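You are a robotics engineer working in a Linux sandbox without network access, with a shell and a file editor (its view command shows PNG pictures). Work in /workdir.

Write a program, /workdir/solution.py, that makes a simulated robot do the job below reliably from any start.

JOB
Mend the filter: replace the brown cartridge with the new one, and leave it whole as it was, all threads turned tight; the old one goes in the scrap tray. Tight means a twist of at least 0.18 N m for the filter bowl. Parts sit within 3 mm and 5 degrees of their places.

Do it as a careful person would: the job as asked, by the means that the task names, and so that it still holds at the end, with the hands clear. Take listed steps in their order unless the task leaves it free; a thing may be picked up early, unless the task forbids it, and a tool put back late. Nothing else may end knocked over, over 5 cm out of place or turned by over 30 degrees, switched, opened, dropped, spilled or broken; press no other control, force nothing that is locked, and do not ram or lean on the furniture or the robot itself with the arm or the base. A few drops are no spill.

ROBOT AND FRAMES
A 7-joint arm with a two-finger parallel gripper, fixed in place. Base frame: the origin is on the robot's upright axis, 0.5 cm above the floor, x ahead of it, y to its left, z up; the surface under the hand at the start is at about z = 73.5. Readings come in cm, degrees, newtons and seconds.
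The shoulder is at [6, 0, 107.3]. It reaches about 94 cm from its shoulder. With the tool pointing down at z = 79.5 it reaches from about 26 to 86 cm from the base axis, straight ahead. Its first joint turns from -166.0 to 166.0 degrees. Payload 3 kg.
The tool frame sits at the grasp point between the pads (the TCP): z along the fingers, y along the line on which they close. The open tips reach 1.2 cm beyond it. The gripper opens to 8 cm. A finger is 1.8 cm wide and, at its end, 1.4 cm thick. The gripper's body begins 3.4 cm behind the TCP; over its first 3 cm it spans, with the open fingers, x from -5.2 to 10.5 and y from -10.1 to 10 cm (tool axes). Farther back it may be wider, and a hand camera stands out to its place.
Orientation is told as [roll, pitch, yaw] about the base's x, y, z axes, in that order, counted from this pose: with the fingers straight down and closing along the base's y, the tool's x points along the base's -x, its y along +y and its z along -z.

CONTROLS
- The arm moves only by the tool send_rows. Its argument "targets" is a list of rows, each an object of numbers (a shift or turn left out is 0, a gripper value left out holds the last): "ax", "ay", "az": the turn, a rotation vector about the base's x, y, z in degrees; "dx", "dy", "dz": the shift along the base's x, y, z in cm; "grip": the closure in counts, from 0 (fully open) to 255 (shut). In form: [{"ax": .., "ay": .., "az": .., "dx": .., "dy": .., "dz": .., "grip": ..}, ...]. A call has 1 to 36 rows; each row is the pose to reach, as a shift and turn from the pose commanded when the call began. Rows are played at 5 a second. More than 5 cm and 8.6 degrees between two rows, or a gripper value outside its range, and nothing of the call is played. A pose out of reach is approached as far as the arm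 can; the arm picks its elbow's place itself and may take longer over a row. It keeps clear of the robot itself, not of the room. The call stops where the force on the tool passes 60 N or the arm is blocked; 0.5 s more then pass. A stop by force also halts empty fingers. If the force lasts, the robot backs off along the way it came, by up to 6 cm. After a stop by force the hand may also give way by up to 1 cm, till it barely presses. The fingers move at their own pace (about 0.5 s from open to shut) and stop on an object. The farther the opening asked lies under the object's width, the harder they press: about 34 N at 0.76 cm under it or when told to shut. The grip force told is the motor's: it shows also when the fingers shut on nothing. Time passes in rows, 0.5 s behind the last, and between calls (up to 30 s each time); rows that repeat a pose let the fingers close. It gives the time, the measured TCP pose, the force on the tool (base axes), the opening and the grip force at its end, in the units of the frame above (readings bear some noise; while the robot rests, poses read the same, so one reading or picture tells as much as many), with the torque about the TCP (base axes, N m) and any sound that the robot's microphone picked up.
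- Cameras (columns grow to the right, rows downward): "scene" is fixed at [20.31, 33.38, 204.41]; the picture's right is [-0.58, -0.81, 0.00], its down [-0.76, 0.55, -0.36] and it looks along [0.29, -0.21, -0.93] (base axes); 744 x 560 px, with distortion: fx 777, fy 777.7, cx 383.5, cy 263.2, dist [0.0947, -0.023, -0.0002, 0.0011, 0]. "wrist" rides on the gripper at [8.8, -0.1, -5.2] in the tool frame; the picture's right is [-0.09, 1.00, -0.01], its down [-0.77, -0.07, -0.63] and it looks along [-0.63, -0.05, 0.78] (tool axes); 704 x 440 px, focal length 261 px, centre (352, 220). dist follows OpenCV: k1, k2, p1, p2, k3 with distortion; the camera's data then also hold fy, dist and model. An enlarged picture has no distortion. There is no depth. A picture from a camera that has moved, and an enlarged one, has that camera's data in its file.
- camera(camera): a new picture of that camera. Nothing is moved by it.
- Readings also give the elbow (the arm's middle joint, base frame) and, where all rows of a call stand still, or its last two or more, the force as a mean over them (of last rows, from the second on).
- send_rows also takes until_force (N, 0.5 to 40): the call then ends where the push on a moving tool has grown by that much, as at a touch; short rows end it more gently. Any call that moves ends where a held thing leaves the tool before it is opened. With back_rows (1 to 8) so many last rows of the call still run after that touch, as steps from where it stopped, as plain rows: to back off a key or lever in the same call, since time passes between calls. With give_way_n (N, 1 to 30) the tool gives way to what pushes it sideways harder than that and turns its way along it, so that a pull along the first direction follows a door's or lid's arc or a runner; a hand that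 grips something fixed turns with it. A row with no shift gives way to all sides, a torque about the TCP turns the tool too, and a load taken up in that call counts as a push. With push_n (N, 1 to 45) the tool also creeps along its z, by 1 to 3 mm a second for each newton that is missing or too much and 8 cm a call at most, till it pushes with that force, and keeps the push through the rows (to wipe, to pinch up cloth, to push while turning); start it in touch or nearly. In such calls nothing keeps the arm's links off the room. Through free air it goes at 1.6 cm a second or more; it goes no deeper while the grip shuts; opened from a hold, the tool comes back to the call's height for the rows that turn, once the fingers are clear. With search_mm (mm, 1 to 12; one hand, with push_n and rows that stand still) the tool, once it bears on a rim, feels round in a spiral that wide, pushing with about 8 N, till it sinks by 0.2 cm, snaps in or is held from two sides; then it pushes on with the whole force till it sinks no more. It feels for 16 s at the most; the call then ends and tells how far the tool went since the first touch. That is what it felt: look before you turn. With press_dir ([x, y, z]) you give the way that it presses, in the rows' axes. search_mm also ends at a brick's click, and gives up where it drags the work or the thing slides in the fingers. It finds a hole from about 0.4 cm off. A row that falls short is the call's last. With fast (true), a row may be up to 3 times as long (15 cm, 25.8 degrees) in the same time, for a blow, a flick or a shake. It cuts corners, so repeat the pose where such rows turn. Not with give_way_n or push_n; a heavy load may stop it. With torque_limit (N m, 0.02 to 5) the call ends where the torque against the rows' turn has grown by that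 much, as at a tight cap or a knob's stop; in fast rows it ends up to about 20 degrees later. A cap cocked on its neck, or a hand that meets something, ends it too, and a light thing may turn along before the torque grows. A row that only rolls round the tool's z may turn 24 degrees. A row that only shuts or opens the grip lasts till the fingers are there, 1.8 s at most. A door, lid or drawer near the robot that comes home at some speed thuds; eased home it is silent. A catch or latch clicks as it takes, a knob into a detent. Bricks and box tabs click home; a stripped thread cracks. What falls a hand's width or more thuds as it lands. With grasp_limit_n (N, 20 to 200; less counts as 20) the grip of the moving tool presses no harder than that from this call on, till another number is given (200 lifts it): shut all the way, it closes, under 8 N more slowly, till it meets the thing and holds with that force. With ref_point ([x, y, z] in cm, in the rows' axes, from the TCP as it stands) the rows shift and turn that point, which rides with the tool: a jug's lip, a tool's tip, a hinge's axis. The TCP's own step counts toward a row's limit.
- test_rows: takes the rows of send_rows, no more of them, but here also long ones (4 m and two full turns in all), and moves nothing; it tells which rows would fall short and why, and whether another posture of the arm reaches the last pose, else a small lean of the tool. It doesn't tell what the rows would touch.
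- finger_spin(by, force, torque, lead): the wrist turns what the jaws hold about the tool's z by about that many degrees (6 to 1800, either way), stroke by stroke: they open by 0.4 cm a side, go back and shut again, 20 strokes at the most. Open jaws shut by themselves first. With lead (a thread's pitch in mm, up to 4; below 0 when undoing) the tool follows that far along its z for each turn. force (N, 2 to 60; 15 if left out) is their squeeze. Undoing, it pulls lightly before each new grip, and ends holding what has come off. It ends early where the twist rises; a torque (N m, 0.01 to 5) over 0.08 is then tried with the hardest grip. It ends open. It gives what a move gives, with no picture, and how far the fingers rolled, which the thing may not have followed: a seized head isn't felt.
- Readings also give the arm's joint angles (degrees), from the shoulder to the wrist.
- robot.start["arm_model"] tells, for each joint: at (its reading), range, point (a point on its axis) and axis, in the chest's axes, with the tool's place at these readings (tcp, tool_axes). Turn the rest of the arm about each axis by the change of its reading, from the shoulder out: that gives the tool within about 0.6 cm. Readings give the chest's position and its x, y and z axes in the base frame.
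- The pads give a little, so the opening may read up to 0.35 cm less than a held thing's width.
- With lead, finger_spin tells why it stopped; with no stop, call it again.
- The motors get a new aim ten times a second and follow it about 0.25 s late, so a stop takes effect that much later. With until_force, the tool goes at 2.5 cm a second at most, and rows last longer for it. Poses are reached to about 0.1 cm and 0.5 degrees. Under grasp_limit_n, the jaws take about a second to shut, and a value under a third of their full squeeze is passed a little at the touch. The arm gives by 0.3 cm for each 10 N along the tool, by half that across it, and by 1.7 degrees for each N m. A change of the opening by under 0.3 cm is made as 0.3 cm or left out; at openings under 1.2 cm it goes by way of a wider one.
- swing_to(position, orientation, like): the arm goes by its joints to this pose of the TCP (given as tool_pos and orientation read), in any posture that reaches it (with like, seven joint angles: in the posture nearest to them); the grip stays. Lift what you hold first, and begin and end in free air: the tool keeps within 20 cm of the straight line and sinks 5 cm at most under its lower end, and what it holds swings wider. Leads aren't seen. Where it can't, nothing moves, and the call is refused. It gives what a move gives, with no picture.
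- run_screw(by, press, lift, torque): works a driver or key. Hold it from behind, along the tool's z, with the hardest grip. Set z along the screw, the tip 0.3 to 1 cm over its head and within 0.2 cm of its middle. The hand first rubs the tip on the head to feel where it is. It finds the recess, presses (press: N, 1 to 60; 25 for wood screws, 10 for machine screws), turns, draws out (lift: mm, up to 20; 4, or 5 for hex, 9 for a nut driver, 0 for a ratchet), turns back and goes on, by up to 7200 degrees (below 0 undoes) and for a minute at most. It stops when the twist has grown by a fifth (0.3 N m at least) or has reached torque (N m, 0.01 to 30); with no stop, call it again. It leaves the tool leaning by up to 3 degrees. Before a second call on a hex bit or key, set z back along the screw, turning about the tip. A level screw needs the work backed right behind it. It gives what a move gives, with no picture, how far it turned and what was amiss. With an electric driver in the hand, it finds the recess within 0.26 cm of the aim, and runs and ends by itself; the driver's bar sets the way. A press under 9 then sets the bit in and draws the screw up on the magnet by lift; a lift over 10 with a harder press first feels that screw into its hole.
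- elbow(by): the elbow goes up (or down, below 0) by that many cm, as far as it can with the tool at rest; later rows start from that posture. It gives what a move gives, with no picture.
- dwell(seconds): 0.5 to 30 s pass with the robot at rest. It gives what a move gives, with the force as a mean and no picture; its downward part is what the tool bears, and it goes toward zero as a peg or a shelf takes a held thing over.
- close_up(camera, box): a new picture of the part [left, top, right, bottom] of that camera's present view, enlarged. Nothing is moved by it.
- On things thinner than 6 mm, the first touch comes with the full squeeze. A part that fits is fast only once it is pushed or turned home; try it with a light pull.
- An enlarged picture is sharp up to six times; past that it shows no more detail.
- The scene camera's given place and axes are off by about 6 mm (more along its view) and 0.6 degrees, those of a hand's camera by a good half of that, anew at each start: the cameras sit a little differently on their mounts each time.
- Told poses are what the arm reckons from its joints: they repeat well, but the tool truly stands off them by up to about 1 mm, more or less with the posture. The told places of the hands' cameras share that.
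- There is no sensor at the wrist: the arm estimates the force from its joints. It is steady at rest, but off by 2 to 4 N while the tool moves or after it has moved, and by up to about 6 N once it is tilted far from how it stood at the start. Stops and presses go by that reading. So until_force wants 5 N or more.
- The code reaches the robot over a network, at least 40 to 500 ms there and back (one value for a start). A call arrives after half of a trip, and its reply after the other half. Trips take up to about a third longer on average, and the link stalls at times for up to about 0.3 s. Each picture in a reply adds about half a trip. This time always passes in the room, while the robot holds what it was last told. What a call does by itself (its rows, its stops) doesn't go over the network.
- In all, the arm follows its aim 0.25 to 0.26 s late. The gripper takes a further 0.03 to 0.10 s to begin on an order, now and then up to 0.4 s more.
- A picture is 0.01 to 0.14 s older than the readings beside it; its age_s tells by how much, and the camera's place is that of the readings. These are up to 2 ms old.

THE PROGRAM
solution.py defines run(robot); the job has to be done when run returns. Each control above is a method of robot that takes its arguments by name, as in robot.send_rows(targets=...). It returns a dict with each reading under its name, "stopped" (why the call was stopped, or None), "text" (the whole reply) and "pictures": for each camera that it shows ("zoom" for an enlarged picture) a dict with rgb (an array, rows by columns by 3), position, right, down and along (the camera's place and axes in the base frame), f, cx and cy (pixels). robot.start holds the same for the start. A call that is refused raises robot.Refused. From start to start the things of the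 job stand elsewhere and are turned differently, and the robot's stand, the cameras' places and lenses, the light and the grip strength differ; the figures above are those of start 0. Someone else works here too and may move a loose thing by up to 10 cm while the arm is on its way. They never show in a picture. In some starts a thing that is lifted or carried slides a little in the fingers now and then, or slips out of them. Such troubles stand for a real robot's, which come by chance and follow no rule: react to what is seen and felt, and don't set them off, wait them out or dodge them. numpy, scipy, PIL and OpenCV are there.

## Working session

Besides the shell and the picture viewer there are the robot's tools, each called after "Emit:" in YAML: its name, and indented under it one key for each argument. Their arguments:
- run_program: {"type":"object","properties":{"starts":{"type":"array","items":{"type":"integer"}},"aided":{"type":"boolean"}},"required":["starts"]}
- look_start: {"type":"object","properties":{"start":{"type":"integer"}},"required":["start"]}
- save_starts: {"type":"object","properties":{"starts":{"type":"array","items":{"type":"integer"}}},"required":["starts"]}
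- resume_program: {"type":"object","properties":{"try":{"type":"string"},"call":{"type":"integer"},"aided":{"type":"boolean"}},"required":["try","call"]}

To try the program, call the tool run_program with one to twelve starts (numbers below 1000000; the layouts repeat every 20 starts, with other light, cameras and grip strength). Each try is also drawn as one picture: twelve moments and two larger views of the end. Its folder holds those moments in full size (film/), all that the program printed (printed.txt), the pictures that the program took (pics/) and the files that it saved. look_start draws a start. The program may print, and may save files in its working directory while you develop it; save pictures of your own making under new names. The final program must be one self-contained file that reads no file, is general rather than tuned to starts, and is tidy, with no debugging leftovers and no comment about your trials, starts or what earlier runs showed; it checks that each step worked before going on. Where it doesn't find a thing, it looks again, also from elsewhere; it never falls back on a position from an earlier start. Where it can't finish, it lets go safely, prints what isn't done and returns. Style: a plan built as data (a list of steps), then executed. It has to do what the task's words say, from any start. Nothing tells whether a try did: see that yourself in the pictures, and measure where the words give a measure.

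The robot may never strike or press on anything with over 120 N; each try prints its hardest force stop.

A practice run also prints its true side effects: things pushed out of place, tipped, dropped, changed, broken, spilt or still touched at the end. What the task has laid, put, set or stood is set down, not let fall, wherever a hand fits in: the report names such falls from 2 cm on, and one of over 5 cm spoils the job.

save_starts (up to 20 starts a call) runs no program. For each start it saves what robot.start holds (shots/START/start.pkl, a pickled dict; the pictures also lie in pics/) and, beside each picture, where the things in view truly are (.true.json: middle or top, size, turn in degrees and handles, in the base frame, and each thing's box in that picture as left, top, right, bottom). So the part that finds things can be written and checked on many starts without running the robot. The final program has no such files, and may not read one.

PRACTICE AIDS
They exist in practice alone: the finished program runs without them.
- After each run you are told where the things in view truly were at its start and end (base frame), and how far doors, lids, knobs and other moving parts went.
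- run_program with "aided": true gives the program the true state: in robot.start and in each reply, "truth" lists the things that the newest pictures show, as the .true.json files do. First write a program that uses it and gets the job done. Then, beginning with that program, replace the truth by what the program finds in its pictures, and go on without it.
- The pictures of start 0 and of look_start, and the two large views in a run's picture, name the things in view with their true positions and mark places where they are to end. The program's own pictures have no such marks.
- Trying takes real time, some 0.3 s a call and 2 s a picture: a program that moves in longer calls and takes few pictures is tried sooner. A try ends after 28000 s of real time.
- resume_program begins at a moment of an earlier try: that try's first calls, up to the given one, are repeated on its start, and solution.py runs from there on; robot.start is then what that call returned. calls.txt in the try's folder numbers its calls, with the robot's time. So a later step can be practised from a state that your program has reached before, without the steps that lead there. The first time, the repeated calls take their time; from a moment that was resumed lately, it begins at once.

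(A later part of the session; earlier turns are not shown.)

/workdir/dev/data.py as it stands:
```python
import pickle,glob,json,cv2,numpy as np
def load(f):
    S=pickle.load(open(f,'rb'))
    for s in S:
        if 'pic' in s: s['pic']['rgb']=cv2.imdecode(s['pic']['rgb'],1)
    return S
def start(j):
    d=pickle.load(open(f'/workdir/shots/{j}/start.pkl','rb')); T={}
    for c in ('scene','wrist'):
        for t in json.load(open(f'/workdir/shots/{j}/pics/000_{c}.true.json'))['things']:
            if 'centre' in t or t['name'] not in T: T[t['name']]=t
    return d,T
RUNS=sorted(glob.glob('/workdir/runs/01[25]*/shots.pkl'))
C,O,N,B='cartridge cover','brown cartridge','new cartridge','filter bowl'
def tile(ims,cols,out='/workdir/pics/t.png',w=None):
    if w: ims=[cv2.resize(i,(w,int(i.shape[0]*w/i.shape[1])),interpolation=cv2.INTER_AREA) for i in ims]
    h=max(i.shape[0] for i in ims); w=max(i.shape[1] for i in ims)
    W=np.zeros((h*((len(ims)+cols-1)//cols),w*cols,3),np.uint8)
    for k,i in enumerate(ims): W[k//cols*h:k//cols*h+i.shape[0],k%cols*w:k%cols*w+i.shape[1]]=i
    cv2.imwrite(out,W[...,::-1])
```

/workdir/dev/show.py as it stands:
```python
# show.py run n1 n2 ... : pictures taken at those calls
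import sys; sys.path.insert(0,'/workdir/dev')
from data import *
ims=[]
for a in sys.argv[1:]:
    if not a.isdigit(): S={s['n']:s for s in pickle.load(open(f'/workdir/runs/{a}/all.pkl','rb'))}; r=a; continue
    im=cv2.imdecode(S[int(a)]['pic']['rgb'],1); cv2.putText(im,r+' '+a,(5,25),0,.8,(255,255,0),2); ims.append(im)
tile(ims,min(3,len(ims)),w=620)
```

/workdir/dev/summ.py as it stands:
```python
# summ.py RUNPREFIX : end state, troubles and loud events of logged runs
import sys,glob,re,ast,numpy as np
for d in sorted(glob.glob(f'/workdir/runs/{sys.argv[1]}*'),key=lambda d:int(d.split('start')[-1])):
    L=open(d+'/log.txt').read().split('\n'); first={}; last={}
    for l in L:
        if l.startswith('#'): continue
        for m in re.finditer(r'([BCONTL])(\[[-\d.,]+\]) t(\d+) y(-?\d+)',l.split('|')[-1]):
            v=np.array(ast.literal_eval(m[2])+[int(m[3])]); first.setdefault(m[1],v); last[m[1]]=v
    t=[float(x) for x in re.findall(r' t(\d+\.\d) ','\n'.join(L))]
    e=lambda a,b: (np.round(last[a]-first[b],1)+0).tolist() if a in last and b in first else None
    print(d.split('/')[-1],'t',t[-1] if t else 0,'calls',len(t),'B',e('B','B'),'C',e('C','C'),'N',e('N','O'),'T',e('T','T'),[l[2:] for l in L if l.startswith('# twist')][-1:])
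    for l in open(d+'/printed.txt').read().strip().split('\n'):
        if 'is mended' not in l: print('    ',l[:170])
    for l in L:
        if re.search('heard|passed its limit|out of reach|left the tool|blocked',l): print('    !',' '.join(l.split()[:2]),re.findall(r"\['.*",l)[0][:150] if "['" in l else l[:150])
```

Emit:
run_program:
  starts: [0,1,2,3,4,5,6,7,9,10,11,13]
  aided: true

```text
start 0: the program ran to its end; ended at 201 s after 135 calls; force stops 0; side effects: none; picture: runs/018_start0/film.png
truly, at the start (base frame, cm): new cartridge middle [70.5, -9.7, 77.0], turned -154.0 degrees; cartridge cover middle [64.8, 6.4, 84.6], turned -77.0 degrees; filter bowl middle [64.8, 6.4, 82.6], turned -77.0 degrees; brown cartridge middle [64.8, 6.4, 80.7], turned -77.0 degrees; scrap tray top [57.8, 31.0, 73.9], turned -89.0 degrees
truly, at the end (base frame, cm): new cartridge middle [70.5, -9.7, 77.0], turned -154.0 degrees; cartridge cover middle [54.8, -8.7, 74.7], turned -89.0 degrees; filter bowl middle [47.1, 6.5, 78.9], turned -13.0 degrees; brown cartridge middle [68.3, 18.5, 75.3], turned -79.0 degrees; scrap tray top [57.8, 31.0, 73.9], turned -89.0 degrees
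SCENE ('brown cartridge', 'scrap_old', 0.5, 35)
Trying to put the brown cartridge in the scrap tray: the brown cartridge slipped out of the fingers.
Trying to put the brown cartridge in the scrap tray: the hand has no room or reach to stand the brown cartridge up.
Trying to put the brown cartridge in the scrap tray: the hand has no room or reach to stand the brown cartridge up.
Trying to put the brown cartridge in the scrap tray: the hand has no room or reach to stand the brown cartridge up.
Trying to put the brown cartridge in the scrap tray: the hand has no room or reach to stand the brown cartridge up.
Trying to put the brown cartridge in the scrap tray: the hand has no room or reach to stand the brown cartridge up.
Not done: put the brown cartridge in the scrap tray; put the new cartridge in; put the cover back on; put the bowl back on; screw the bowl tight; move the hand clear.

start 1: the program ran to its end; ended at 304 s after 205 calls; force stops 0; side effects: none; picture: runs/018_start1/film.png
truly, at the start (base frame, cm): new cartridge middle [49.5, -44.3, 78.1], turned -69.0 degrees; cartridge cover middle [58.4, -24.1, 86.2], turned -104.0 degrees; filter bowl middle [58.4, -24.1, 84.2], turned -104.0 degrees; brown cartridge middle [58.4, -24.1, 82.1], turned -104.0 degrees; scrap tray top [61.7, 0.4, 74.8], turned -117.0 degrees
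truly, at the end (base frame, cm): new cartridge middle [58.4, -24.1, 82.1], turned 2.0 degrees; cartridge cover middle [44.5, -27.3, 75.7], turned -172.0 degrees; filter bowl middle [41.0, -24.2, 80.1], turned 127.0 degrees; brown cartridge middle [62.3, 0.7, 78.5], turned -78.0 degrees; scrap tray top [61.7, 0.4, 74.8], turned -117.0 degrees; leaflet middle [82.0, -39.9, 87.4], turned -108.0 degrees; scrap tray middle [61.7, 0.4, 76.2], turned -117.0 degrees
SCENE ('cartridge cover', 'park', 0.6, 50)
Trying to take the cover off and stand it aside: the cartridge cover slipped out of the fingers.
Trying to put the new cartridge in: the new cartridge slipped out of the fingers.
Trying to put the cover back on: the hand has no room or reach to stand the cartridge cover up.
Trying to put the cover back on: the hand has no room or reach to stand the cartridge cover up.
Trying to put the cover back on: the hand has no room or reach to stand the cartridge cover up.
Trying to put the cover back on: the hand has no room or reach to stand the cartridge cover up.
Trying to put the cover back on: the hand has no room or reach to stand the cartridge cover up.
Trying to put the cover back on: the hand has no room or reach to stand the cartridge cover up.
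Not done: put the cover back on; put the bowl back on; screw the bowl tight; move the hand clear.

start 2: the program ran to its end; ended at 244 s after 156 calls; force stops 0; side effects: fl new on the floor; picture: runs/018_start2/film.png
truly, at the start (base frame, cm): new cartridge middle [67.5, 19.5, 78.2], turned -11.0 degrees; cartridge cover middle [60.3, 43.8, 85.8], turned -50.0 degrees; filter bowl middle [60.3, 43.8, 83.9], turned -50.0 degrees; brown cartridge middle [60.3, 43.8, 81.9], turned -50.0 degrees; scrap tray top [43.0, 61.1, 75.1], turned -59.0 degrees
truly, at the end (base frame, cm): new cartridge middle [41.9, -39.2, 2.5], turned 153.0 degrees; cartridge cover middle [40.3, 41.3, 75.9], turned -3.0 degrees; filter bowl middle [47.9, 31.3, 80.1], turned 12.0 degrees; brown cartridge middle [43.0, 61.3, 78.6], turned -29.0 degrees; scrap tray top [43.0, 61.1, 75.1], turned -59.0 degrees
SCENE ('new cartridge', 'fit_load', 0.6, 30)
Trying to put the new cartridge in: the new cartridge slipped out of the fingers.
Trying to put the new cartridge in: the hand has no room or reach to stand the new cartridge up.
Trying to put the new cartridge in: the hand has no room or reach to stand the new cartridge up.
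Trying to put the new cartridge in: the hand has no room or reach to stand the new cartridge up.
Trying to put the new cartridge in: the hand has no room or reach to stand the new cartridge up.
Trying to put the new cartridge in: the hand has no room or reach to stand the new cartridge up.
Not done: put the new cartridge in; put the cover back on; put the bowl back on; screw the bowl tight; move the hand clear.

start 3: the program ran to its end; ended at 270 s after 157 calls; force stops 0; side effects: none; picture: runs/018_start3/film.png
truly, at the start (base frame, cm): new cartridge middle [82.5, 7.2, 77.9], turned -119.0 degrees; cartridge cover middle [74.5, 24.0, 86.7], turned -55.0 degrees; filter bowl middle [74.5, 24.0, 84.4], turned -55.0 degrees; brown cartridge middle [74.5, 24.0, 82.2], turned -55.0 degrees; scrap tray top [62.8, 42.9, 74.3], turned -39.0 degrees
truly, at the end (base frame, cm): new cartridge middle [96.1, -5.3, 76.0], turned -31.0 degrees; cartridge cover middle [54.5, 24.0, 75.3], turned -48.0 degrees; filter bowl middle [64.6, 9.0, 80.1], turned -1.0 degrees; brown cartridge middle [62.8, 42.9, 78.3], turned -38.0 degrees; scrap tray top [62.8, 42.9, 74.3], turned -39.0 degrees
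SCENE ('new cartridge', 'fit_load', 0.6, 30)
Trying to put the new cartridge in: the new cartridge slipped out of the fingers.
Trying to put the new cartridge in: the hand has no room or reach to stand the new cartridge up.
Trying to put the new cartridge in: the hand has no room or reach to stand the new cartridge up.
Trying to put the new cartridge in: the hand has no room or reach to stand the new cartridge up.
Trying to put the new cartridge in: the hand has no room or reach to stand the new cartridge up.
Trying to put the new cartridge in: the hand has no room or reach to stand the new cartridge up.
Not done: put the new cartridge in; put the cover back on; put the bowl back on; screw the bowl tight; move the hand clear.

start 4: the program ran to its end; ended at 459 s after 297 calls; force stops 0; side effects: none; picture: runs/018_start4/film.png
truly, at the start (base frame, cm): new cartridge middle [74.0, 31.4, 77.7], turned 158.0 degrees; cartridge cover middle [62.8, 30.8, 86.0], turned -58.0 degrees; filter bowl middle [62.8, 30.8, 83.8], turned -58.0 degrees; brown cartridge middle [62.8, 30.8, 81.7], turned -58.0 degrees; scrap tray top [51.8, 51.1, 74.3], turned -56.0 degrees
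truly, at the end (base frame, cm): new cartridge middle [62.8, 30.8, 81.7], turned 28.0 degrees; cartridge cover middle [62.9, 30.8, 86.0], turned -57.0 degrees; filter bowl middle [62.8, 30.8, 83.8], turned -160.0 degrees; brown cartridge middle [52.0, 51.5, 78.1], turned -23.0 degrees; scrap tray top [51.8, 51.1, 74.3], turned -56.0 degrees; scrap tray middle [51.8, 51.1, 75.7], turned -56.0 degrees
SCENE ('new cartridge', 'fit_load', 0.6, 30)
Trying to put the new cartridge in: the new cartridge slipped out of the fingers.
The filter is mended.

start 5: the program ran to its end; ended at 437 s after 313 calls; force stops 0; side effects: none; picture: runs/018_start5/film.png
truly, at the start (base frame, cm): new cartridge middle [78.7, 23.2, 77.1], turned -103.0 degrees; cartridge cover middle [60.6, 36.7, 85.3], turned -41.0 degrees; filter bowl middle [60.6, 36.7, 83.2], turned -41.0 degrees; brown cartridge middle [60.6, 36.7, 81.1], turned -41.0 degrees; scrap tray top [40.0, 53.1, 73.8], turned -27.0 degrees
truly, at the end (base frame, cm): new cartridge middle [60.6, 36.7, 81.1], turned -106.0 degrees; filter bowl middle [62.9, 19.3, 79.2], turned 7.0 degrees; brown cartridge middle [40.3, 53.4, 77.5], turned -18.0 degrees; scrap tray top [40.0, 53.2, 73.8], turned -27.0 degrees; scrap tray middle [40.0, 53.2, 75.2], turned -27.0 degrees
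SCENE ('cartridge cover', 'fit_load', 0.8, 30)
Trying to put the cover back on: the cartridge cover slipped out of the fingers.
Trying to put the cover back on: the cartridge cover is nowhere to be seen.
Trying to put the cover back on: the cartridge cover is nowhere to be seen.
Trying to put the cover back on: the cartridge cover is nowhere to be seen.
Trying to put the cover back on: the cartridge cover is nowhere to be seen.
Trying to put the cover back on: the cartridge cover is nowhere to be seen.
Not done: put the cover back on; put the bowl back on; screw the bowl tight; move the hand clear.

start 6: the program ran to its end; ended at 264 s after 160 calls; force stops 0; side effects: none; picture: runs/018_start6/film.png
truly, at the start (base frame, cm): new cartridge middle [77.7, 6.2, 77.1], turned 1.0 degrees; cartridge cover middle [75.8, 27.3, 84.7], turned -54.0 degrees; filter bowl middle [75.8, 27.3, 82.8], turned -54.0 degrees; brown cartridge middle [75.8, 27.3, 80.8], turned -54.0 degrees; scrap tray top [60.6, 45.0, 74.1], turned -55.0 degrees
truly, at the end (base frame, cm): new cartridge middle [75.7, 27.3, 80.8], turned 16.0 degrees; cartridge cover middle [72.5, 17.0, 74.8], turned -97.0 degrees; filter bowl middle [63.2, 14.8, 79.0], turned 2.0 degrees; brown cartridge middle [60.7, 45.1, 77.5], turned -36.0 degrees; scrap tray top [60.7, 45.0, 74.1], turned -55.0 degrees; leaflet middle [88.0, 50.5, 86.2], turned -68.0 degrees; scrap tray middle [60.7, 45.0, 75.4], turned -55.0 degrees
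SCENE ('cartridge cover', 'park', 0.6, 50)
Trying to take the cover off and stand it aside: the cartridge cover slipped out of the fingers.
Trying to put the cover back on: the hand has no room or reach to stand the cartridge cover up.
Trying to put the cover back on: the hand has no room or reach to stand the cartridge cover up.
Trying to put the cover back on: the hand has no room or reach to stand the cartridge cover up.
Trying to put the cover back on: the hand has no room or reach to stand the cartridge cover up.
Trying to put the cover back on: the hand has no room or reach to stand the cartridge cover up.
Trying to put the cover back on: the hand has no room or reach to stand the cartridge cover up.
Not done: put the cover back on; put the bowl back on; screw the bowl tight; move the hand clear.

start 7: the program ran to its end; ended at 598 s after 373 calls; force stops 1, the hardest at 63 N; side effects: fl old is still touched; picture: runs/018_start7/film.png
truly, at the start (base frame, cm): new cartridge middle [74.3, -1.4, 78.1], turned -101.0 degrees; cartridge cover middle [62.6, -3.6, 85.9], turned -90.0 degrees; filter bowl middle [62.6, -3.6, 83.9], turned -90.0 degrees; brown cartridge middle [62.6, -3.6, 81.9], turned -90.0 degrees; scrap tray top [63.4, 21.7, 74.9], turned -109.0 degrees; scrap tray middle [63.4, 21.7, 76.3], turned -109.0 degrees
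truly, at the end (base frame, cm): new cartridge middle [74.3, -1.4, 78.1], turned -101.0 degrees; cartridge cover middle [40.5, 4.8, 75.7], turned -46.0 degrees; filter bowl middle [62.7, -21.3, 80.0], turned -44.0 degrees; brown cartridge middle [50.0, -15.4, 78.8], turned -145.0 degrees; scrap tray top [63.4, 21.7, 74.9], turned -109.0 degrees; scrap tray middle [63.4, 21.7, 76.3], turned -109.0 degrees; leaflet middle [91.2, -6.3, 88.6], turned -87.0 degrees
SCENE ('cartridge cover', 'park', 0.6, 50)
Trying to take the cover off and stand it aside: the cartridge cover slipped out of the fingers.
Trying to put the brown cartridge in the scrap tray: the brown cartridge is not where it was.
Trying to put the brown cartridge in the scrap tray: there is nothing under the brown cartridge.
Trying to put the brown cartridge in the scrap tray: the brown cartridge is nowhere to be seen.
Trying to put the brown cartridge in the scrap tray: the brown cartridge is nowhere to be seen.
Trying to put the brown cartridge in the scrap tray: the brown cartridge is nowhere to be seen.
Trying to put the brown cartridge in the scrap tray: the brown cartridge is nowhere to be seen.
Not done: put the brown cartridge in the scrap tray; put the new cartridge in; put the cover back on; put the bowl back on; screw the bowl tight; move the hand clear.

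start 9: the program ran to its end; ended at 478 s after 283 calls; force stops 0; side effects: none; picture: runs/018_start9/film.png
truly, at the start (base frame, cm): new cartridge middle [59.8, 27.1, 77.5], turned 118.0 degrees; cartridge cover middle [53.2, 42.0, 85.6], turned -46.0 degrees; filter bowl middle [53.2, 42.0, 83.5], turned -46.0 degrees; brown cartridge middle [53.2, 42.0, 81.5], turned -46.0 degrees; scrap tray top [35.9, 57.3, 74.2], turned -41.0 degrees; scrap tray middle [35.9, 57.3, 75.6], turned -41.0 degrees
truly, at the end (base frame, cm): new cartridge middle [53.2, 42.0, 81.5], turned 103.0 degrees; cartridge cover middle [53.1, 42.0, 85.6], turned -46.0 degrees; filter bowl middle [53.2, 42.0, 83.5], turned 15.0 degrees; brown cartridge middle [36.1, 57.6, 77.9], turned -11.0 degrees; scrap tray top [35.9, 57.3, 74.2], turned -41.0 degrees; scrap tray middle [35.9, 57.3, 75.6], turned -41.0 degrees
SCENE ('new cartridge', 'fit_load', 0.1, 40)
Trying to put the new cartridge in: the new cartridge slipped out of the fingers.
The filter is mended.

start 10: the program ran to its end; ended at 383 s after 244 calls; force stops 0; side effects: none; picture: runs/018_start10/film.png
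truly, at the start (base frame, cm): new cartridge middle [47.3, -48.2, 78.0], turned 79.0 degrees; cartridge cover middle [55.4, -30.3, 85.6], turned -101.0 degrees; filter bowl middle [55.4, -30.3, 83.6], turned -101.0 degrees; brown cartridge middle [55.4, -30.3, 81.7], turned -101.0 degrees; scrap tray top [61.0, -4.5, 74.9], turned -106.0 degrees; scrap tray middle [61.0, -4.5, 76.4], turned -106.0 degrees
truly, at the end (base frame, cm): new cartridge middle [55.4, -30.3, 81.7], turned 97.0 degrees; cartridge cover middle [45.2, -19.9, 75.8], turned -69.0 degrees; filter bowl middle [38.0, -30.4, 79.9], turned 124.0 degrees; brown cartridge middle [61.4, -4.5, 78.4], turned -47.0 degrees; scrap tray top [61.0, -4.5, 74.9], turned -106.0 degrees
SCENE ('cartridge cover', 'fit_load', 0.8, 30)
Trying to put the brown cartridge in the scrap tray: the brown cartridge slipped out of the fingers.
Trying to put the cover back on: the cartridge cover slipped out of the fingers.
Trying to put the cover back on: the hand has no room or reach to stand the cartridge cover up.
Trying to put the cover back on: the hand has no room or reach to stand the cartridge cover up.
Trying to put the cover back on: the hand has no room or reach to stand the cartridge cover up.
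Trying to put the cover back on: the hand has no room or reach to stand the cartridge cover up.
Trying to put the cover back on: the hand has no room or reach to stand the cartridge cover up.
Not done: put the cover back on; put the bowl back on; screw the bowl tight; move the hand clear.

start 11: the program ran to its end; ended at 506 s after 292 calls; force stops 0; side effects: fl cover on the floor; picture: runs/018_start11/film.png
truly, at the start (base frame, cm): new cartridge middle [76.9, 25.5, 77.6], turned 123.0 degrees; cartridge cover middle [64.5, 37.2, 86.3], turned -45.0 degrees; filter bowl middle [64.5, 37.2, 84.0], turned -45.0 degrees; brown cartridge middle [64.5, 37.2, 81.8], turned -45.0 degrees; scrap tray top [45.2, 54.4, 74.0], turned -41.0 degrees; scrap tray middle [45.2, 54.4, 75.3], turned -41.0 degrees
truly, at the end (base frame, cm): new cartridge middle [64.5, 37.2, 81.8], turned 136.0 degrees; filter bowl middle [49.4, 26.8, 79.7], turned 19.0 degrees; brown cartridge middle [45.3, 54.7, 78.0], turned -22.0 degrees; scrap tray top [45.2, 54.4, 74.0], turned -41.0 degrees; scrap tray middle [45.2, 54.4, 75.3], turned -41.0 degrees; leaflet middle [74.5, 60.7, 86.0], turned -37.0 degrees
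SCENE ('cartridge cover', 'fit_load', 0.8, 30)
Trying to put the cover back on: the cartridge cover is not where it was.
Trying to put the cover back on: the cartridge cover slipped out of the fingers.
Trying to put the cover back on: the cartridge cover is nowhere to be seen.
Trying to put the cover back on: the cartridge cover is nowhere to be seen.
Trying to put the cover back on: the cartridge cover is nowhere to be seen.
Trying to put the cover back on: the cartridge cover is nowhere to be seen.
Not done: put the cover back on; put the bowl back on; screw the bowl tight; move the hand clear.

start 13: the program ran to its end; ended at 201 s after 128 calls; force stops 0; side effects: fl old was dropped, not set down; picture: runs/018_start13/film.png
truly, at the start (base frame, cm): new cartridge middle [53.9, -40.4, 78.0], turned 35.0 degrees; cartridge cover middle [63.8, -12.6, 86.3], turned -87.0 degrees; filter bowl middle [63.8, -12.6, 84.2], turned -87.0 degrees; brown cartridge middle [63.8, -12.6, 82.1], turned -87.0 degrees; scrap tray top [63.3, 9.6, 74.6], turned -74.0 degrees
truly, at the end (base frame, cm): new cartridge middle [53.9, -40.4, 78.0], turned 35.0 degrees; cartridge cover middle [46.3, -10.2, 75.5], turned -89.0 degrees; filter bowl middle [61.2, -30.0, 80.1], turned 141.0 degrees; brown cartridge middle [66.9, 1.2, 76.1], turned -85.0 degrees; scrap tray top [63.1, 10.8, 74.6], turned -77.0 degrees
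SCENE ('brown cartridge', 'scrap_old', 0.5, 35)
Trying to put the brown cartridge in the scrap tray: the brown cartridge slipped out of the fingers.
Trying to put the brown cartridge in the scrap tray: the hand has no room or reach to stand the brown cartridge up.
Trying to put the brown cartridge in the scrap tray: the hand has no room or reach to stand the brown cartridge up.
Trying to put the brown cartridge in the scrap tray: the hand has no room or reach to stand the brown cartridge up.
Trying to put the brown cartridge in the scrap tray: the hand has no room or reach to stand the brown cartridge up.
Trying to put the brown cartridge in the scrap tray: the hand has no room or reach to stand the brown cartridge up.
Not done: put the brown cartridge in the scrap tray; put the new cartridge in; put the cover back on; put the bowl back on; screw the bowl tight; move the hand clear.
```

```bash
cd /workdir && python3 dev/summ.py 018 | grep -v '^     Trying\|SCENE' | cut -c1-200
```

```text
018_start0 t 200.7 calls 131 B [-17.7, 0.1, -3.7, 0.0] C [-10.0, -15.1, -9.9, 0.0] N [5.7, -16.1, -3.7, 0.0] T [0.0, 0.0, 0.0, 0.0] []
     Not done: put the brown cartridge in the scrap tray; put the new cartridge in; put the cover back on; put the bowl back on; screw the bowl tight; move the hand clear.
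018_start1 t 304.5 calls 194 B [-17.4, -0.1, -4.1, 0.0] C [-13.9, -3.2, -10.5, 138.0] N [0.0, 0.0, 0.0, 0.0] T [0.0, 0.0, 0.0, 0.0] []
     Not done: put the cover back on; put the bowl back on; screw the bowl tight; move the hand clear.
    ! 166 install/fit_load/travel ['stopped in row 8: the held thing left the tool; the commanded pose is now the me'] | N[54.2,-36.6,78.1] t0 y-51
018_start2 t 243.5 calls 152 B [-12.4, -12.5, -3.8, 0.0] C [-20.0, -2.5, -9.9, 0.0] N [-18.4, -83.0, -79.4, 90.0] T [0.0, 0.0, 0.0, 0.0] []
     Not done: put the new cartridge in; put the cover back on; put the bowl back on; screw the bowl tight; move the hand clear.
    ! 139 fit_load/travel/grip ['heard: thud, thud'] | N[41.9,-39.2,2.5] t90 y153
018_start3 t 270.2 calls 152 B [-9.9, -15.0, -4.3, 0.0] C [-20.0, 0.0, -11.4, 0.0] N [21.6, -29.3, -6.2, 90.0] T [0.0, 0.0, 0.0, 0.0] []
     Not done: put the new cartridge in; put the cover back on; put the bowl back on; screw the bowl tight; move the hand clear.
018_start4 t 459.0 calls 291 B [0.0, 0.0, 0.0, 0.0] C [0.1, 0.0, 0.0, 0.0] N [0.0, 0.0, 0.0, 180.0] T [0.0, 0.0, 0.0, 0.0] ['twist 0.9 0.13 ']
018_start5 t 437.1 calls 274 B [2.3, -17.4, -4.0, 0.0] C [-41.8, -38.0, -79.3, 139.0] N [0.0, 0.0, 0.0, 0.0] T [0.0, 0.1, 0.0, 0.0] []
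     Not done: put the cover back on; put the bowl back on; screw the bowl tight; move the hand clear.
    ! 159 install/fit_load/travel ['heard: thud'] | C[18.9,-1.3,6.0] t138 y-42
018_start6 t 264.2 calls 156 B [-12.6, -12.5, -3.8, 0.0] C [-3.3, -10.3, -9.9, 0.0] N [-0.1, 0.0, 0.0, 0.0] T [0.1, 0.0, 0.0, 0.0] []
     Not done: put the cover back on; put the bowl back on; screw the bowl tight; move the hand clear.
018_start7 t 597.5 calls 386 B [0.1, -17.7, -3.9, 0.0] C [-22.1, 8.4, -10.2, 0.0] N [11.7, 2.2, -3.8, 0.0] T [0.0, 0.0, 0.0, 0.0] []
     Not done: put the brown cartridge in the scrap tray; put the new cartridge in; put the cover back on; put the bowl back on; screw the bowl tight; move the hand clear.
    ! 107 park/set_down/travel ['stopped in row 6: the force on the tool passed its limit at 63 N (the readings a'] | C[52.0,-3.5,82.6] t23 y-95 O[53.5,-4.6,78.1] t0 y-119
018_start9 t 478.3 calls 278 B [0.0, 0.0, 0.0, 0.0] C [-0.1, 0.0, 0.0, 0.0] N [0.0, 0.0, 0.0, 0.0] T [0.0, 0.0, 0.0, 0.0] ['twist 0.69 -0.07 ']
018_start10 t 382.8 calls 238 B [-17.4, -0.1, -3.7, 0.0] C [-10.2, 10.4, -9.8, 138.0] N [0.0, 0.0, 0.0, 0.0] T [0.0, 0.0, 0.0, 0.0] []
     Not done: put the cover back on; put the bowl back on; screw the bowl tight; move the hand clear.
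    ! 127 _run_code/scrap_old/travel ['stopped in row 8: the held thing left the tool; the commanded pose is now the me'] | O[66.8,-18.8,76.3] t90 y-117
    ! 225 install/fit_load/travel ['heard: thud'] | C[45.2,-19.9,75.8] t138 y-69
018_start11 t 505.8 calls 259 B [-15.1, -10.4, -4.3, 0.0] C [43.7, -32.2, -85.4, 0.0] N [0.0, 0.0, 0.0, 0.0] T [0.0, 0.0, 0.0, 0.0] []
     Not done: put the cover back on; put the bowl back on; screw the bowl tight; move the hand clear.
    ! 168 install/fit_load/travel ['heard: thud, thud'] | C[108.2,5.0,0.9] t0 y-39
018_start13 t 201.2 calls 124 B [-2.6, -17.4, -4.1, 0.0] C [-17.5, 2.4, -10.8, 0.0] N [-9.9, -27.8, -4.1, 0.0] T [-0.2, 1.2, 0.0, 0.0] []
     Not done: put the brown cartridge in the scrap tray; put the new cartridge in; put the cover back on; put the bowl back on; screw the bowl tight; move the hand clear.
```

```bash
cd /workdir && cat > dev/lg.sh <<'E'
#!/bin/bash
# lg.sh RUN from to
awk -v a=$2 -v b=$3 '{if ($1 ~ /^[0-9]+$/) n=$1; if (n>=a && n<=b) print}' /workdir/runs/$1/log.txt | sed -E 's/_run_module_as_main\/|_run_code\///g; s/ j7:[-0-9.]+//; s/; the com[^]]*//; s/the force on the tool changed by as much as was asked/touch/; s/cartridge cover/C/; s/brown cartridge/O/; s/new cartridge/N/; s/filter bowl/B/; s/camera camer=//' | cut -c1-240
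E
chmod +x dev/lg.sh; dev/lg.sh 018_start7 96 135; dev/lg.sh 017_start7 92 102; python3 dev/show.py 018_start7 103 104 017_start7 99 100
```

```text
96 remove_cover/hand wrist | 
# on filter O 0.55 P([62.64, -3.6, 79.52] t0.0 b0) err [-0.06,-0.0,1.17] tt0
97 remove_cover/lower/rise  until=7 n=8 t167.8 [62.74,-3.68,87.23] [0.2,0.1,-4.0] F[1.0,1.8,1.7] Tz-0.02 w1.2 g30.0 ['stopped in row 8: touch] | C[62.7,-3.6,85.9] t0 y-90
98 remove_cover  n=5 t169.5 [62.68,-2.79,87.88] [-21.2,-0.2,-3.4] F[1.4,1.3,-0.5] Tz-0.16 w1.2 g29.5 | C[62.6,-3.2,86.6] t21 y-89 O[62.6,-3.7,81.9] t0 y-88
99 remove_cover  n=3 t170.8 [62.7,-2.78,89.06] [-21.1,-0.2,-3.4] F[0.9,1.5,-2.1] Tz-0.17 w1.2 g29.9 | C[62.6,-3.2,87.8] t21 y-89
100 remove_cover  n=3 t172.1 [62.68,-3.59,89.36] [-0.1,-0.3,-3.4] F[1.8,1.8,-0.1] Tz-0.06 w1.2 g29.5 | C[62.6,-3.5,88.0] t1 y-90
101 remove_cover/hand wrist | C[62.6,-3.6,88.0] t1 y-90
# on filter O 0.57 P([62.64, -3.7, 79.56] t0.0 b0) err [0.04,0.0,1.21] tt0
102 remove_cover/lower/rise  until=7 n=8 t174.8 [62.75,-3.66,87.23] [-0.1,-0.4,-3.5] F[0.6,1.0,4.6] Tz0.01 w1.2 g29.4 | C[62.7,-3.6,85.9] t0 y-90 O[62.7,-3.6,81.9] t0 y-88
103 park/look_at_load/hand wrist | 
# load C 0.58 P([62.8, -3.62, 84.75] t0.5 b165) err [0.09,-0.01,0.05] tt0
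104 park/look_round/hand wrist | 
105 park/look_round/scene scene | 
# near N 0.11 P([75.28, -1.26, 74.4] t0.0 b0) err [0.98,0.14,-0.15] tt0
# near N 0.86 P([74.36, -1.83, 74.27] t0.0 b0) err [0.06,-0.43,-0.28] tt0
# near B 0.38 P([62.51, -20.83, 74.79] t0.0 b0) err [-0.19,0.47,0.29] tt0
# near B 0.67 P([62.69, -21.54, 74.52] t0.0 b0) err [-0.01,-0.24,0.02] tt0
106 park/set_down/travel  n=7 t178.1 [52.24,-3.78,83.44] [0.1,-1.4,-4.5] F[6.7,2.6,26.5] Tz-0.15 w1.2 g29.9 | C[52.2,-3.7,82.1] t3 y-90 O[52.5,-3.7,78.2] t3 y-89
107 park/set_down/travel  n=7 t179.9 [51.75,-3.07,83.7] [-20.7,-19.5,-1.7] F[2.9,-0.4,-0.5] Tz-0.32 w1.24 g30.9 ['stopped in row 6: the force on the tool passed its limit at 63 N (the readings a'] | C[52.0,-3.5,82.6] t23 y-95 O[53.5,-4.6,78
108 park/set_down/travel  n=1 t181.3 [50.8,-3.16,83.71] [-20.4,-19.4,-1.6] F[2.6,0.3,-0.1] Tz-0.32 w7.96 g0.1 | C[40.5,4.8,75.7] t0 y-46
109 park/set_down/travel  n=4 t182.8 [50.77,-3.09,87.67] [0.6,0.3,-4.6] F[0.9,1.2,-0.6] Tz-0.23 w7.96 g0.0 | 
110 set_down/travel/grip  grasp=30 n=1 t186.7 [50.76,-3.07,87.72] [0.5,0.3,-4.6] F[0.3,1.0,-0.9] Tz-0.24 w0.0 g23.0 | 
111 travel/check/wait dwell secon=2 t189.4 [50.76,-3.07,87.72] [0.5,0.3,-4.6] F[0.3,1.1,-0.9] Tz-0.24 w0.0 g23.9 | 
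112 make_safe/grip  grasp=30 n=1 t190.8 [50.76,-3.06,87.72] [0.5,0.3,-4.6] F[0.2,1.1,-0.8] Tz-0.25 w6.48 g0.0 | 
113 make_safe/rise  until=15 n=2 t193.1 [50.72,-3.17,91.75] [0.5,0.2,-4.6] F[0.5,-0.2,-1.0] Tz-0.13 w6.48 g0.2 | 
114 is_aside/locate/travel  n=11 t196.0 [40.05,2.09,106.25] [0.7,-0.1,2.7] F[2.9,0.5,-0.3] Tz-0.11 w6.48 g0.0 | 
115 is_aside/locate/hand wrist | 
116 is_aside/locate/travel  n=6 t198.3 [39.54,-5.4,106.23] [0.6,0.2,-10.2] F[1.0,1.7,-0.3] Tz0.01 w6.48 g0.0 | 
117 is_aside/locate/hand wrist | 
# anywhere C [0.0,0.74] P([40.64, 4.87, 74.49] t0.0 b0) err [0.14,0.07,-0.01] tt0
118 pick_up/grasp/grip  grasp=30 n=1 t199.9 [39.55,-5.39,106.22] [0.6,0.2,-10.1] F[1.2,2.0,-0.3] Tz0.0 w7.08 g0.0 | 
119 pick_up/grasp/travel  n=14 t203.4 [62.82,-3.02,89.8] [0.4,0.0,-3.3] F[0.4,1.5,0.5] Tz-0.1 w7.08 g0.1 | 
120 pick_up/grasp/hand wrist | 
# on filter O 0.01 P([62.74, -3.7, 80.4] t0.0 b0) err [9.24,0.9,5.85] tt0
# near O 0.02 P([59.96, -3.15, 78.17] t0.0 b0) err [6.46,1.45,3.62] tt0
121 make_safe/grip  grasp=30 n=1 t204.8 [62.78,-3.02,89.77] [0.4,0.1,-3.3] F[0.3,1.6,0.4] Tz-0.12 w7.08 g0.1 | 
122 make_safe/rise  until=15 n=2 t207.0 [62.74,-3.04,93.74] [0.4,0.1,-3.3] F[1.1,1.9,-0.2] Tz-0.13 w7.08 g0.1 | 
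123 scrap_old/locate/travel  n=12 t210.2 [47.13,1.64,106.25] [0.5,-0.1,1.7] F[0.9,1.9,0.8] Tz-0.14 w7.08 g0.0 | 
124 scrap_old/locate/hand wrist | 
125 scrap_old/locate/travel  n=5 t212.2 [46.61,-5.56,106.24] [0.6,0.0,-8.5] F[1.6,2.0,-0.5] Tz-0.09 w7.08 g0.0 | 
126 scrap_old/locate/hand wrist | 
# anywhere O [-0.0,0.8] P([53.77, -4.66, 74.29] t0.0 b0) err [0.27,-0.06,-0.26] tt0
127 pick_up/grasp/grip  grasp=30 n=1 t213.7 [46.61,-5.56,106.25] [0.6,0.0,-8.5] F[1.5,1.8,-0.5] Tz-0.07 w7.08 g0.2 | 
128 pick_up/grasp/travel  n=11 t216.6 [53.89,-4.1,85.61] [0.7,0.0,4.3] F[1.1,0.4,-0.4] Tz-0.18 w7.08 g0.1 | 
129 pick_up/grasp/hand wrist | 
# near O 0.9 P([53.7, -4.65, 74.44] t0.0 b0) err [0.2,-0.05,-0.11] tt0
130 scrap_old/pick_up/grasp  n=1 t217.8 [53.78,-4.02,85.76] [0.7,0.0,4.4] F[0.9,0.6,-0.6] Tz-0.16 w7.08 g0.1 | 
131 scrap_old/pick_up/grasp  until=8 n=4 t220.2 [53.79,-4.03,81.76] [0.7,0.0,4.4] F[0.6,0.4,0.2] Tz0.02 w7.08 g0.0 | 
132 pick_up/grasp/hand wrist | 
# near O 0.83 P([53.64, -4.64, 74.52] t0.0 b0) err [0.14,-0.04,-0.03] tt0
133 pick_up/grasp/grip  grasp=30 n=1 t223.3 [53.78,-4.02,81.8] [0.6,0.0,4.9] F[0.8,-0.2,0.0] Tz0.01 w3.64 g26.3 | O[53.4,-4.0,78.1] t0 y-120
134 scrap_old/lift_off/rise  until=20 grasp=30 n=2 t224.6 [53.8,-4.01,83.29] [0.6,0.0,4.9] F[1.2,2.3,-1.6] Tz-0.09 w3.64 g26.5 | O[53.4,-4.0,79.6] t0 y-120
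135 scrap_old/look_at_load/hand wrist | 
# load O 0.82 P([53.69, -3.99, 76.01] t0.6 b-85) err [0.29,-0.03,-0.04] tt0
92 remove_cover/hand wrist | C[62.6,-3.4,87.9] t0 y-84
# on filter O 0.55 P([62.65, -3.57, 79.49] t0.0 b0) err [-0.05,0.03,1.14] tt0
93 remove_cover/lower/rise  until=7 n=8 t162.3 [62.71,-3.54,87.33] [0.3,-0.1,-4.0] F[0.1,1.2,0.7] Tz0.03 w1.18 g26.9 ['stopped in row 8: touch] | C[62.7,-3.5,85.9] t0 y-84
94 remove_cover  n=5 t163.9 [62.59,-4.16,87.81] [16.9,-0.1,-3.4] F[0.6,1.2,1.1] Tz-0.11 w1.2 g26.9 | C[62.6,-3.7,86.4] t16 y-83 O[62.6,-3.5,81.9] t1 y-84
95 remove_cover  n=3 t165.3 [62.54,-4.16,88.96] [16.9,-0.1,-3.4] F[0.6,0.5,-0.3] Tz-0.01 w1.2 g26.6 | C[62.5,-3.7,87.6] t16 y-83 O[62.6,-3.6,81.9] t0 y-84
96 remove_cover  n=3 t166.7 [62.7,-3.45,89.38] [-0.2,0.0,-3.6] F[1.4,0.6,-0.3] Tz-0.07 w1.2 g26.6 | C[62.7,-3.4,87.9] t1 y-84
97 remove_cover/hand wrist | 
# on filter O 0.53 P([62.6, -3.58, 79.58] t0.0 b0) err [0.0,0.02,1.23] tt0
98 remove_cover/lower/rise  until=7 n=8 t169.3 [62.67,-3.45,87.86] [-0.1,0.1,-3.6] F[1.1,1.8,-1.4] Tz-0.15 w1.2 g27.9 ['stopped in row 8: touch] | C[62.6,-3.4,86.4] t1 y-83 O[62.6,-3.6,82.4] t1 y-84
99 remove_cover  n=5 t171.1 [62.77,-2.6,87.95] [-21.2,-0.2,-3.6] F[1.6,1.9,-2.2] Tz-0.02 w1.2 g28.5 | C[62.7,-3.0,86.6] t22 y-82 O[62.7,-3.6,81.9] t0 y-85
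100 remove_cover  n=3 t172.4 [62.76,-2.59,89.15] [-21.1,-0.2,-3.6] F[1.8,0.8,-1.2] Tz-0.12 w1.2 g27.5 | C[62.7,-3.0,87.8] t22 y-82
101 remove_cover  n=3 t173.7 [62.77,-3.46,89.44] [0.1,-0.2,-3.4] F[2.5,1.5,-0.8] Tz-0.02 w1.2 g27.9 | C[62.7,-3.4,88.0] t1 y-83
102 remove_cover/hand wrist | C[62.7,-3.5,88.0] t1 y-83
# on filter O 0.53 P([62.72, -3.61, 79.57] t0.0 b0) err [0.02,-0.01,1.22] tt0Traceback (most recent call last):
  File "/workdir/dev/show.py", line 7, in <module>
    im=cv2.imdecode(S[int(a)]['pic']['rgb'],1); cv2.putText(im,r+' '+a,(5,25),0,.8,(255,255,0),2); ims.append(im)
                    ~^^^^^^^^
KeyError: 99
```

```bash
cd /workdir && dev/lg.sh 018_start7 136 166;  python3 dev/show.py 018_start7 137 139 142 155 157
```

```text
136 scrap_old/travel  n=18 t229.3 [63.88,22.29,88.98] [0.4,0.2,20.8] F[0.8,1.5,-1.0] Tz-0.21 w3.64 g26.5 | O[63.5,22.2,85.3] t0 y-104
137 scrap_old/hand wrist | O[63.6,22.2,85.3] t0 y-104
138 scrap_old/set_down/travel  n=4 t231.2 [64.15,22.53,85.91] [0.4,0.1,20.7] F[0.2,0.9,-0.5] Tz-0.11 w3.64 g26.6 | O[63.8,22.4,82.2] t0 y-104
139 set_down/look_at_load/hand wrist | 
# load O 0.82 P([64.03, 22.5, 78.59] t0.4 b-55) err [0.25,0.08,-0.06] tt0
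140 scrap_old/set_down  n=1 t232.5 [64.15,22.52,85.92] [0.4,0.1,20.7] F[0.0,1.0,-0.6] Tz-0.11 w3.64 g26.5 | 
141 set_down/lower/rise  until=6 n=10 t235.2 [64.17,22.51,82.96] [0.4,0.1,20.7] F[2.0,0.8,-2.0] Tz-0.02 w3.64 g26.7 | O[63.8,22.4,79.2] t0 y-104
142 make_safe/rise  until=15 n=1 t236.5 [64.08,22.51,84.43] [0.4,0.1,20.7] F[1.2,0.6,-2.4] Tz-0.15 w3.64 g26.2 | O[63.7,22.4,80.7] t0 y-104
143 park/look_at_load/hand wrist | O[63.8,22.4,80.7] t0 y-104
# load O 0.75 P([63.96, 22.48, 77.13] t0.4 b-55) err [0.17,0.05,-0.02] tt0
144 park/look_round/hand wrist | 
145 park/look_round/scene scene | 
# near N 0.01 P([76.12, 0.08, 74.45] t0.0 b0) err [1.82,1.48,-0.1] tt0
# near N 0.9 P([74.36, -1.86, 74.3] t0.0 b0) err [0.06,-0.46,-0.25] tt0
# near B 0.0 P([61.89, -23.09, 74.67] t0.0 b0) err [-0.81,-1.79,0.17] tt0
# near B 0.67 P([62.69, -21.56, 74.58] t0.0 b0) err [-0.01,-0.26,0.08] tt0
# near C 0.0 P([39.84, 3.07, 74.49] t0.0 b0) err [-0.66,-1.73,-0.01] tt0
# near C 0.55 P([40.89, 4.49, 74.38] t0.0 b0) err [0.39,-0.31,-0.12] tt0
146 park/set_down/travel  n=23 t243.2 [50.39,-15.59,85.54] [0.5,0.2,-19.8] F[2.0,1.6,-1.6] Tz-0.16 w3.64 g26.5 | O[50.1,-15.5,81.8] t0 y-145
147 set_down/look_at_load/hand wrist | 
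# load O 0.9 P([50.3, -15.5, 78.25] t0.5 b-87) err [0.21,-0.03,-0.0] tt0
148 make_safe/park/set_down  n=1 t244.5 [50.41,-15.57,85.53] [0.6,0.2,-19.8] F[2.2,1.6,-1.5] Tz-0.15 w3.64 g25.9 | O[50.1,-15.4,81.8] t0 y-145
149 set_down/lower/rise  until=6 n=10 t247.2 [50.47,-15.58,82.53] [0.6,0.2,-19.7] F[0.8,0.3,-1.0] Tz-0.02 w3.64 g26.0 | O[50.1,-15.4,78.8] t0 y-145
150 make_safe/rise  until=15 n=1 t248.5 [50.37,-15.56,84.01] [0.6,0.2,-19.7] F[0.9,1.2,-1.6] Tz-0.23 w3.64 g26.5 | O[50.0,-15.4,80.3] t0 y-145
151 park/look_at_load/hand wrist | 
# load O 0.89 P([50.26, -15.47, 76.75] t0.6 b-91) err [0.26,-0.11,-0.0] tt0
152 park/look_round/hand wrist | O[50.1,-15.4,80.3] t0 y-145
153 park/look_round/scene scene | O[50.0,-15.4,80.3] t0 y-145
# near N 0.64 P([75.78, -1.07, 74.42] t0.0 b0) err [1.48,0.33,-0.13] tt0
# near B 0.3 P([62.59, -21.27, 74.68] t0.0 b0) err [-0.11,0.03,0.18] tt0
# near B 0.69 P([62.68, -21.55, 74.59] t0.0 b0) err [-0.02,-0.25,0.09] tt0
# near C 0.0 P([39.84, 3.07, 74.49] t0.0 b0) err [-0.66,-1.73,-0.01] tt0
# near C 0.05 P([40.92, 4.52, 74.5] t0.0 b0) err [0.42,-0.28,0.0] tt0
154 park/set_down/travel  n=3 t251.1 [50.41,-15.56,85.45] [0.5,0.2,-19.7] F[0.3,1.5,-1.9] Tz-0.14 w3.64 g26.4 | O[50.1,-15.4,81.8] t0 y-145
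155 set_down/look_at_load/hand wrist | 
# load O 0.9 P([50.28, -15.51, 78.22] t0.5 b-87) err [0.18,-0.15,-0.03] tt0
156 make_safe/park/set_down  n=1 t252.4 [50.42,-15.59,85.48] [0.6,0.2,-19.7] F[0.8,2.0,-1.6] Tz-0.21 w3.64 g26.5 | 
157 set_down/lower/rise  until=6 n=10 t255.1 [50.4,-15.59,82.5] [0.6,0.2,-19.7] F[1.2,0.6,0.2] Tz-0.06 w3.64 g26.2 | O[50.1,-15.5,78.8] t0 y-145
158 make_safe/rise  until=15 n=1 t256.4 [50.41,-15.58,84.0] [0.6,0.2,-19.7] F[0.8,1.0,-2.4] Tz-0.12 w3.64 g26.4 | O[50.1,-15.4,80.3] t0 y-145
159 park/look_at_load/hand wrist | 
# load O 0.87 P([50.3, -15.51, 76.69] t0.6 b-91) err [0.2,-0.15,-0.06] tt0
160 park/look_round/hand wrist | O[50.1,-15.5,80.3] t0 y-145
161 park/look_round/scene scene | 
# near N 0.64 P([75.76, -1.08, 74.42] t0.0 b0) err [1.46,0.32,-0.13] tt0
# near B 0.34 P([63.17, -21.5, 74.53] t0.0 b0) err [0.47,-0.2,0.03] tt0
# near B 0.69 P([62.68, -21.56, 74.56] t0.0 b0) err [-0.02,-0.26,0.06] tt0
# near C 0.0 P([39.84, 3.07, 74.49] t0.0 b0) err [-0.66,-1.73,-0.01] tt0
# near C 0.04 P([40.92, 4.51, 74.5] t0.0 b0) err [0.42,-0.29,-0.0] tt0
162 park/set_down/travel  n=3 t259.0 [50.43,-15.56,85.57] [0.6,0.2,-19.7] F[1.1,2.4,-2.1] Tz-0.21 w3.64 g26.4 | O[50.1,-15.4,81.9] t0 y-145
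163 set_down/look_at_load/hand wrist | 
# load O 0.89 P([50.34, -15.48, 78.27] t0.6 b-91) err [0.24,-0.12,-0.08] tt0
164 make_safe/park/set_down  n=1 t260.3 [50.42,-15.58,85.56] [0.6,0.2,-19.7] F[1.1,2.3,-2.0] Tz-0.19 w3.64 g26.0 | O[50.1,-15.4,81.8] t0 y-145
165 set_down/lower/rise  until=6 n=10 t263.0 [50.38,-15.57,82.52] [0.6,0.2,-19.8] F[1.3,0.9,-0.7] Tz0.05 w3.64 g26.5 | O[50.0,-15.4,78.8] t0 y-145
166 scrap_old/locate/travel  n=18 t267.4 [40.07,0.83,106.24] [0.7,0.1,0.7] F[2.0,2.3,-2.1] Tz-0.15 w3.64 g26.6 | O[39.8,0.9,102.6] t0 y-124Traceback (most recent call last):
  File "/workdir/dev/show.py", line 7, in <module>
    im=cv2.imdecode(S[int(a)]['pic']['rgb'],1); cv2.putText(im,r+' '+a,(5,25),0,.8,(255,255,0),2); ims.append(im)
                    ~^^^^^^^^
KeyError: 142
```

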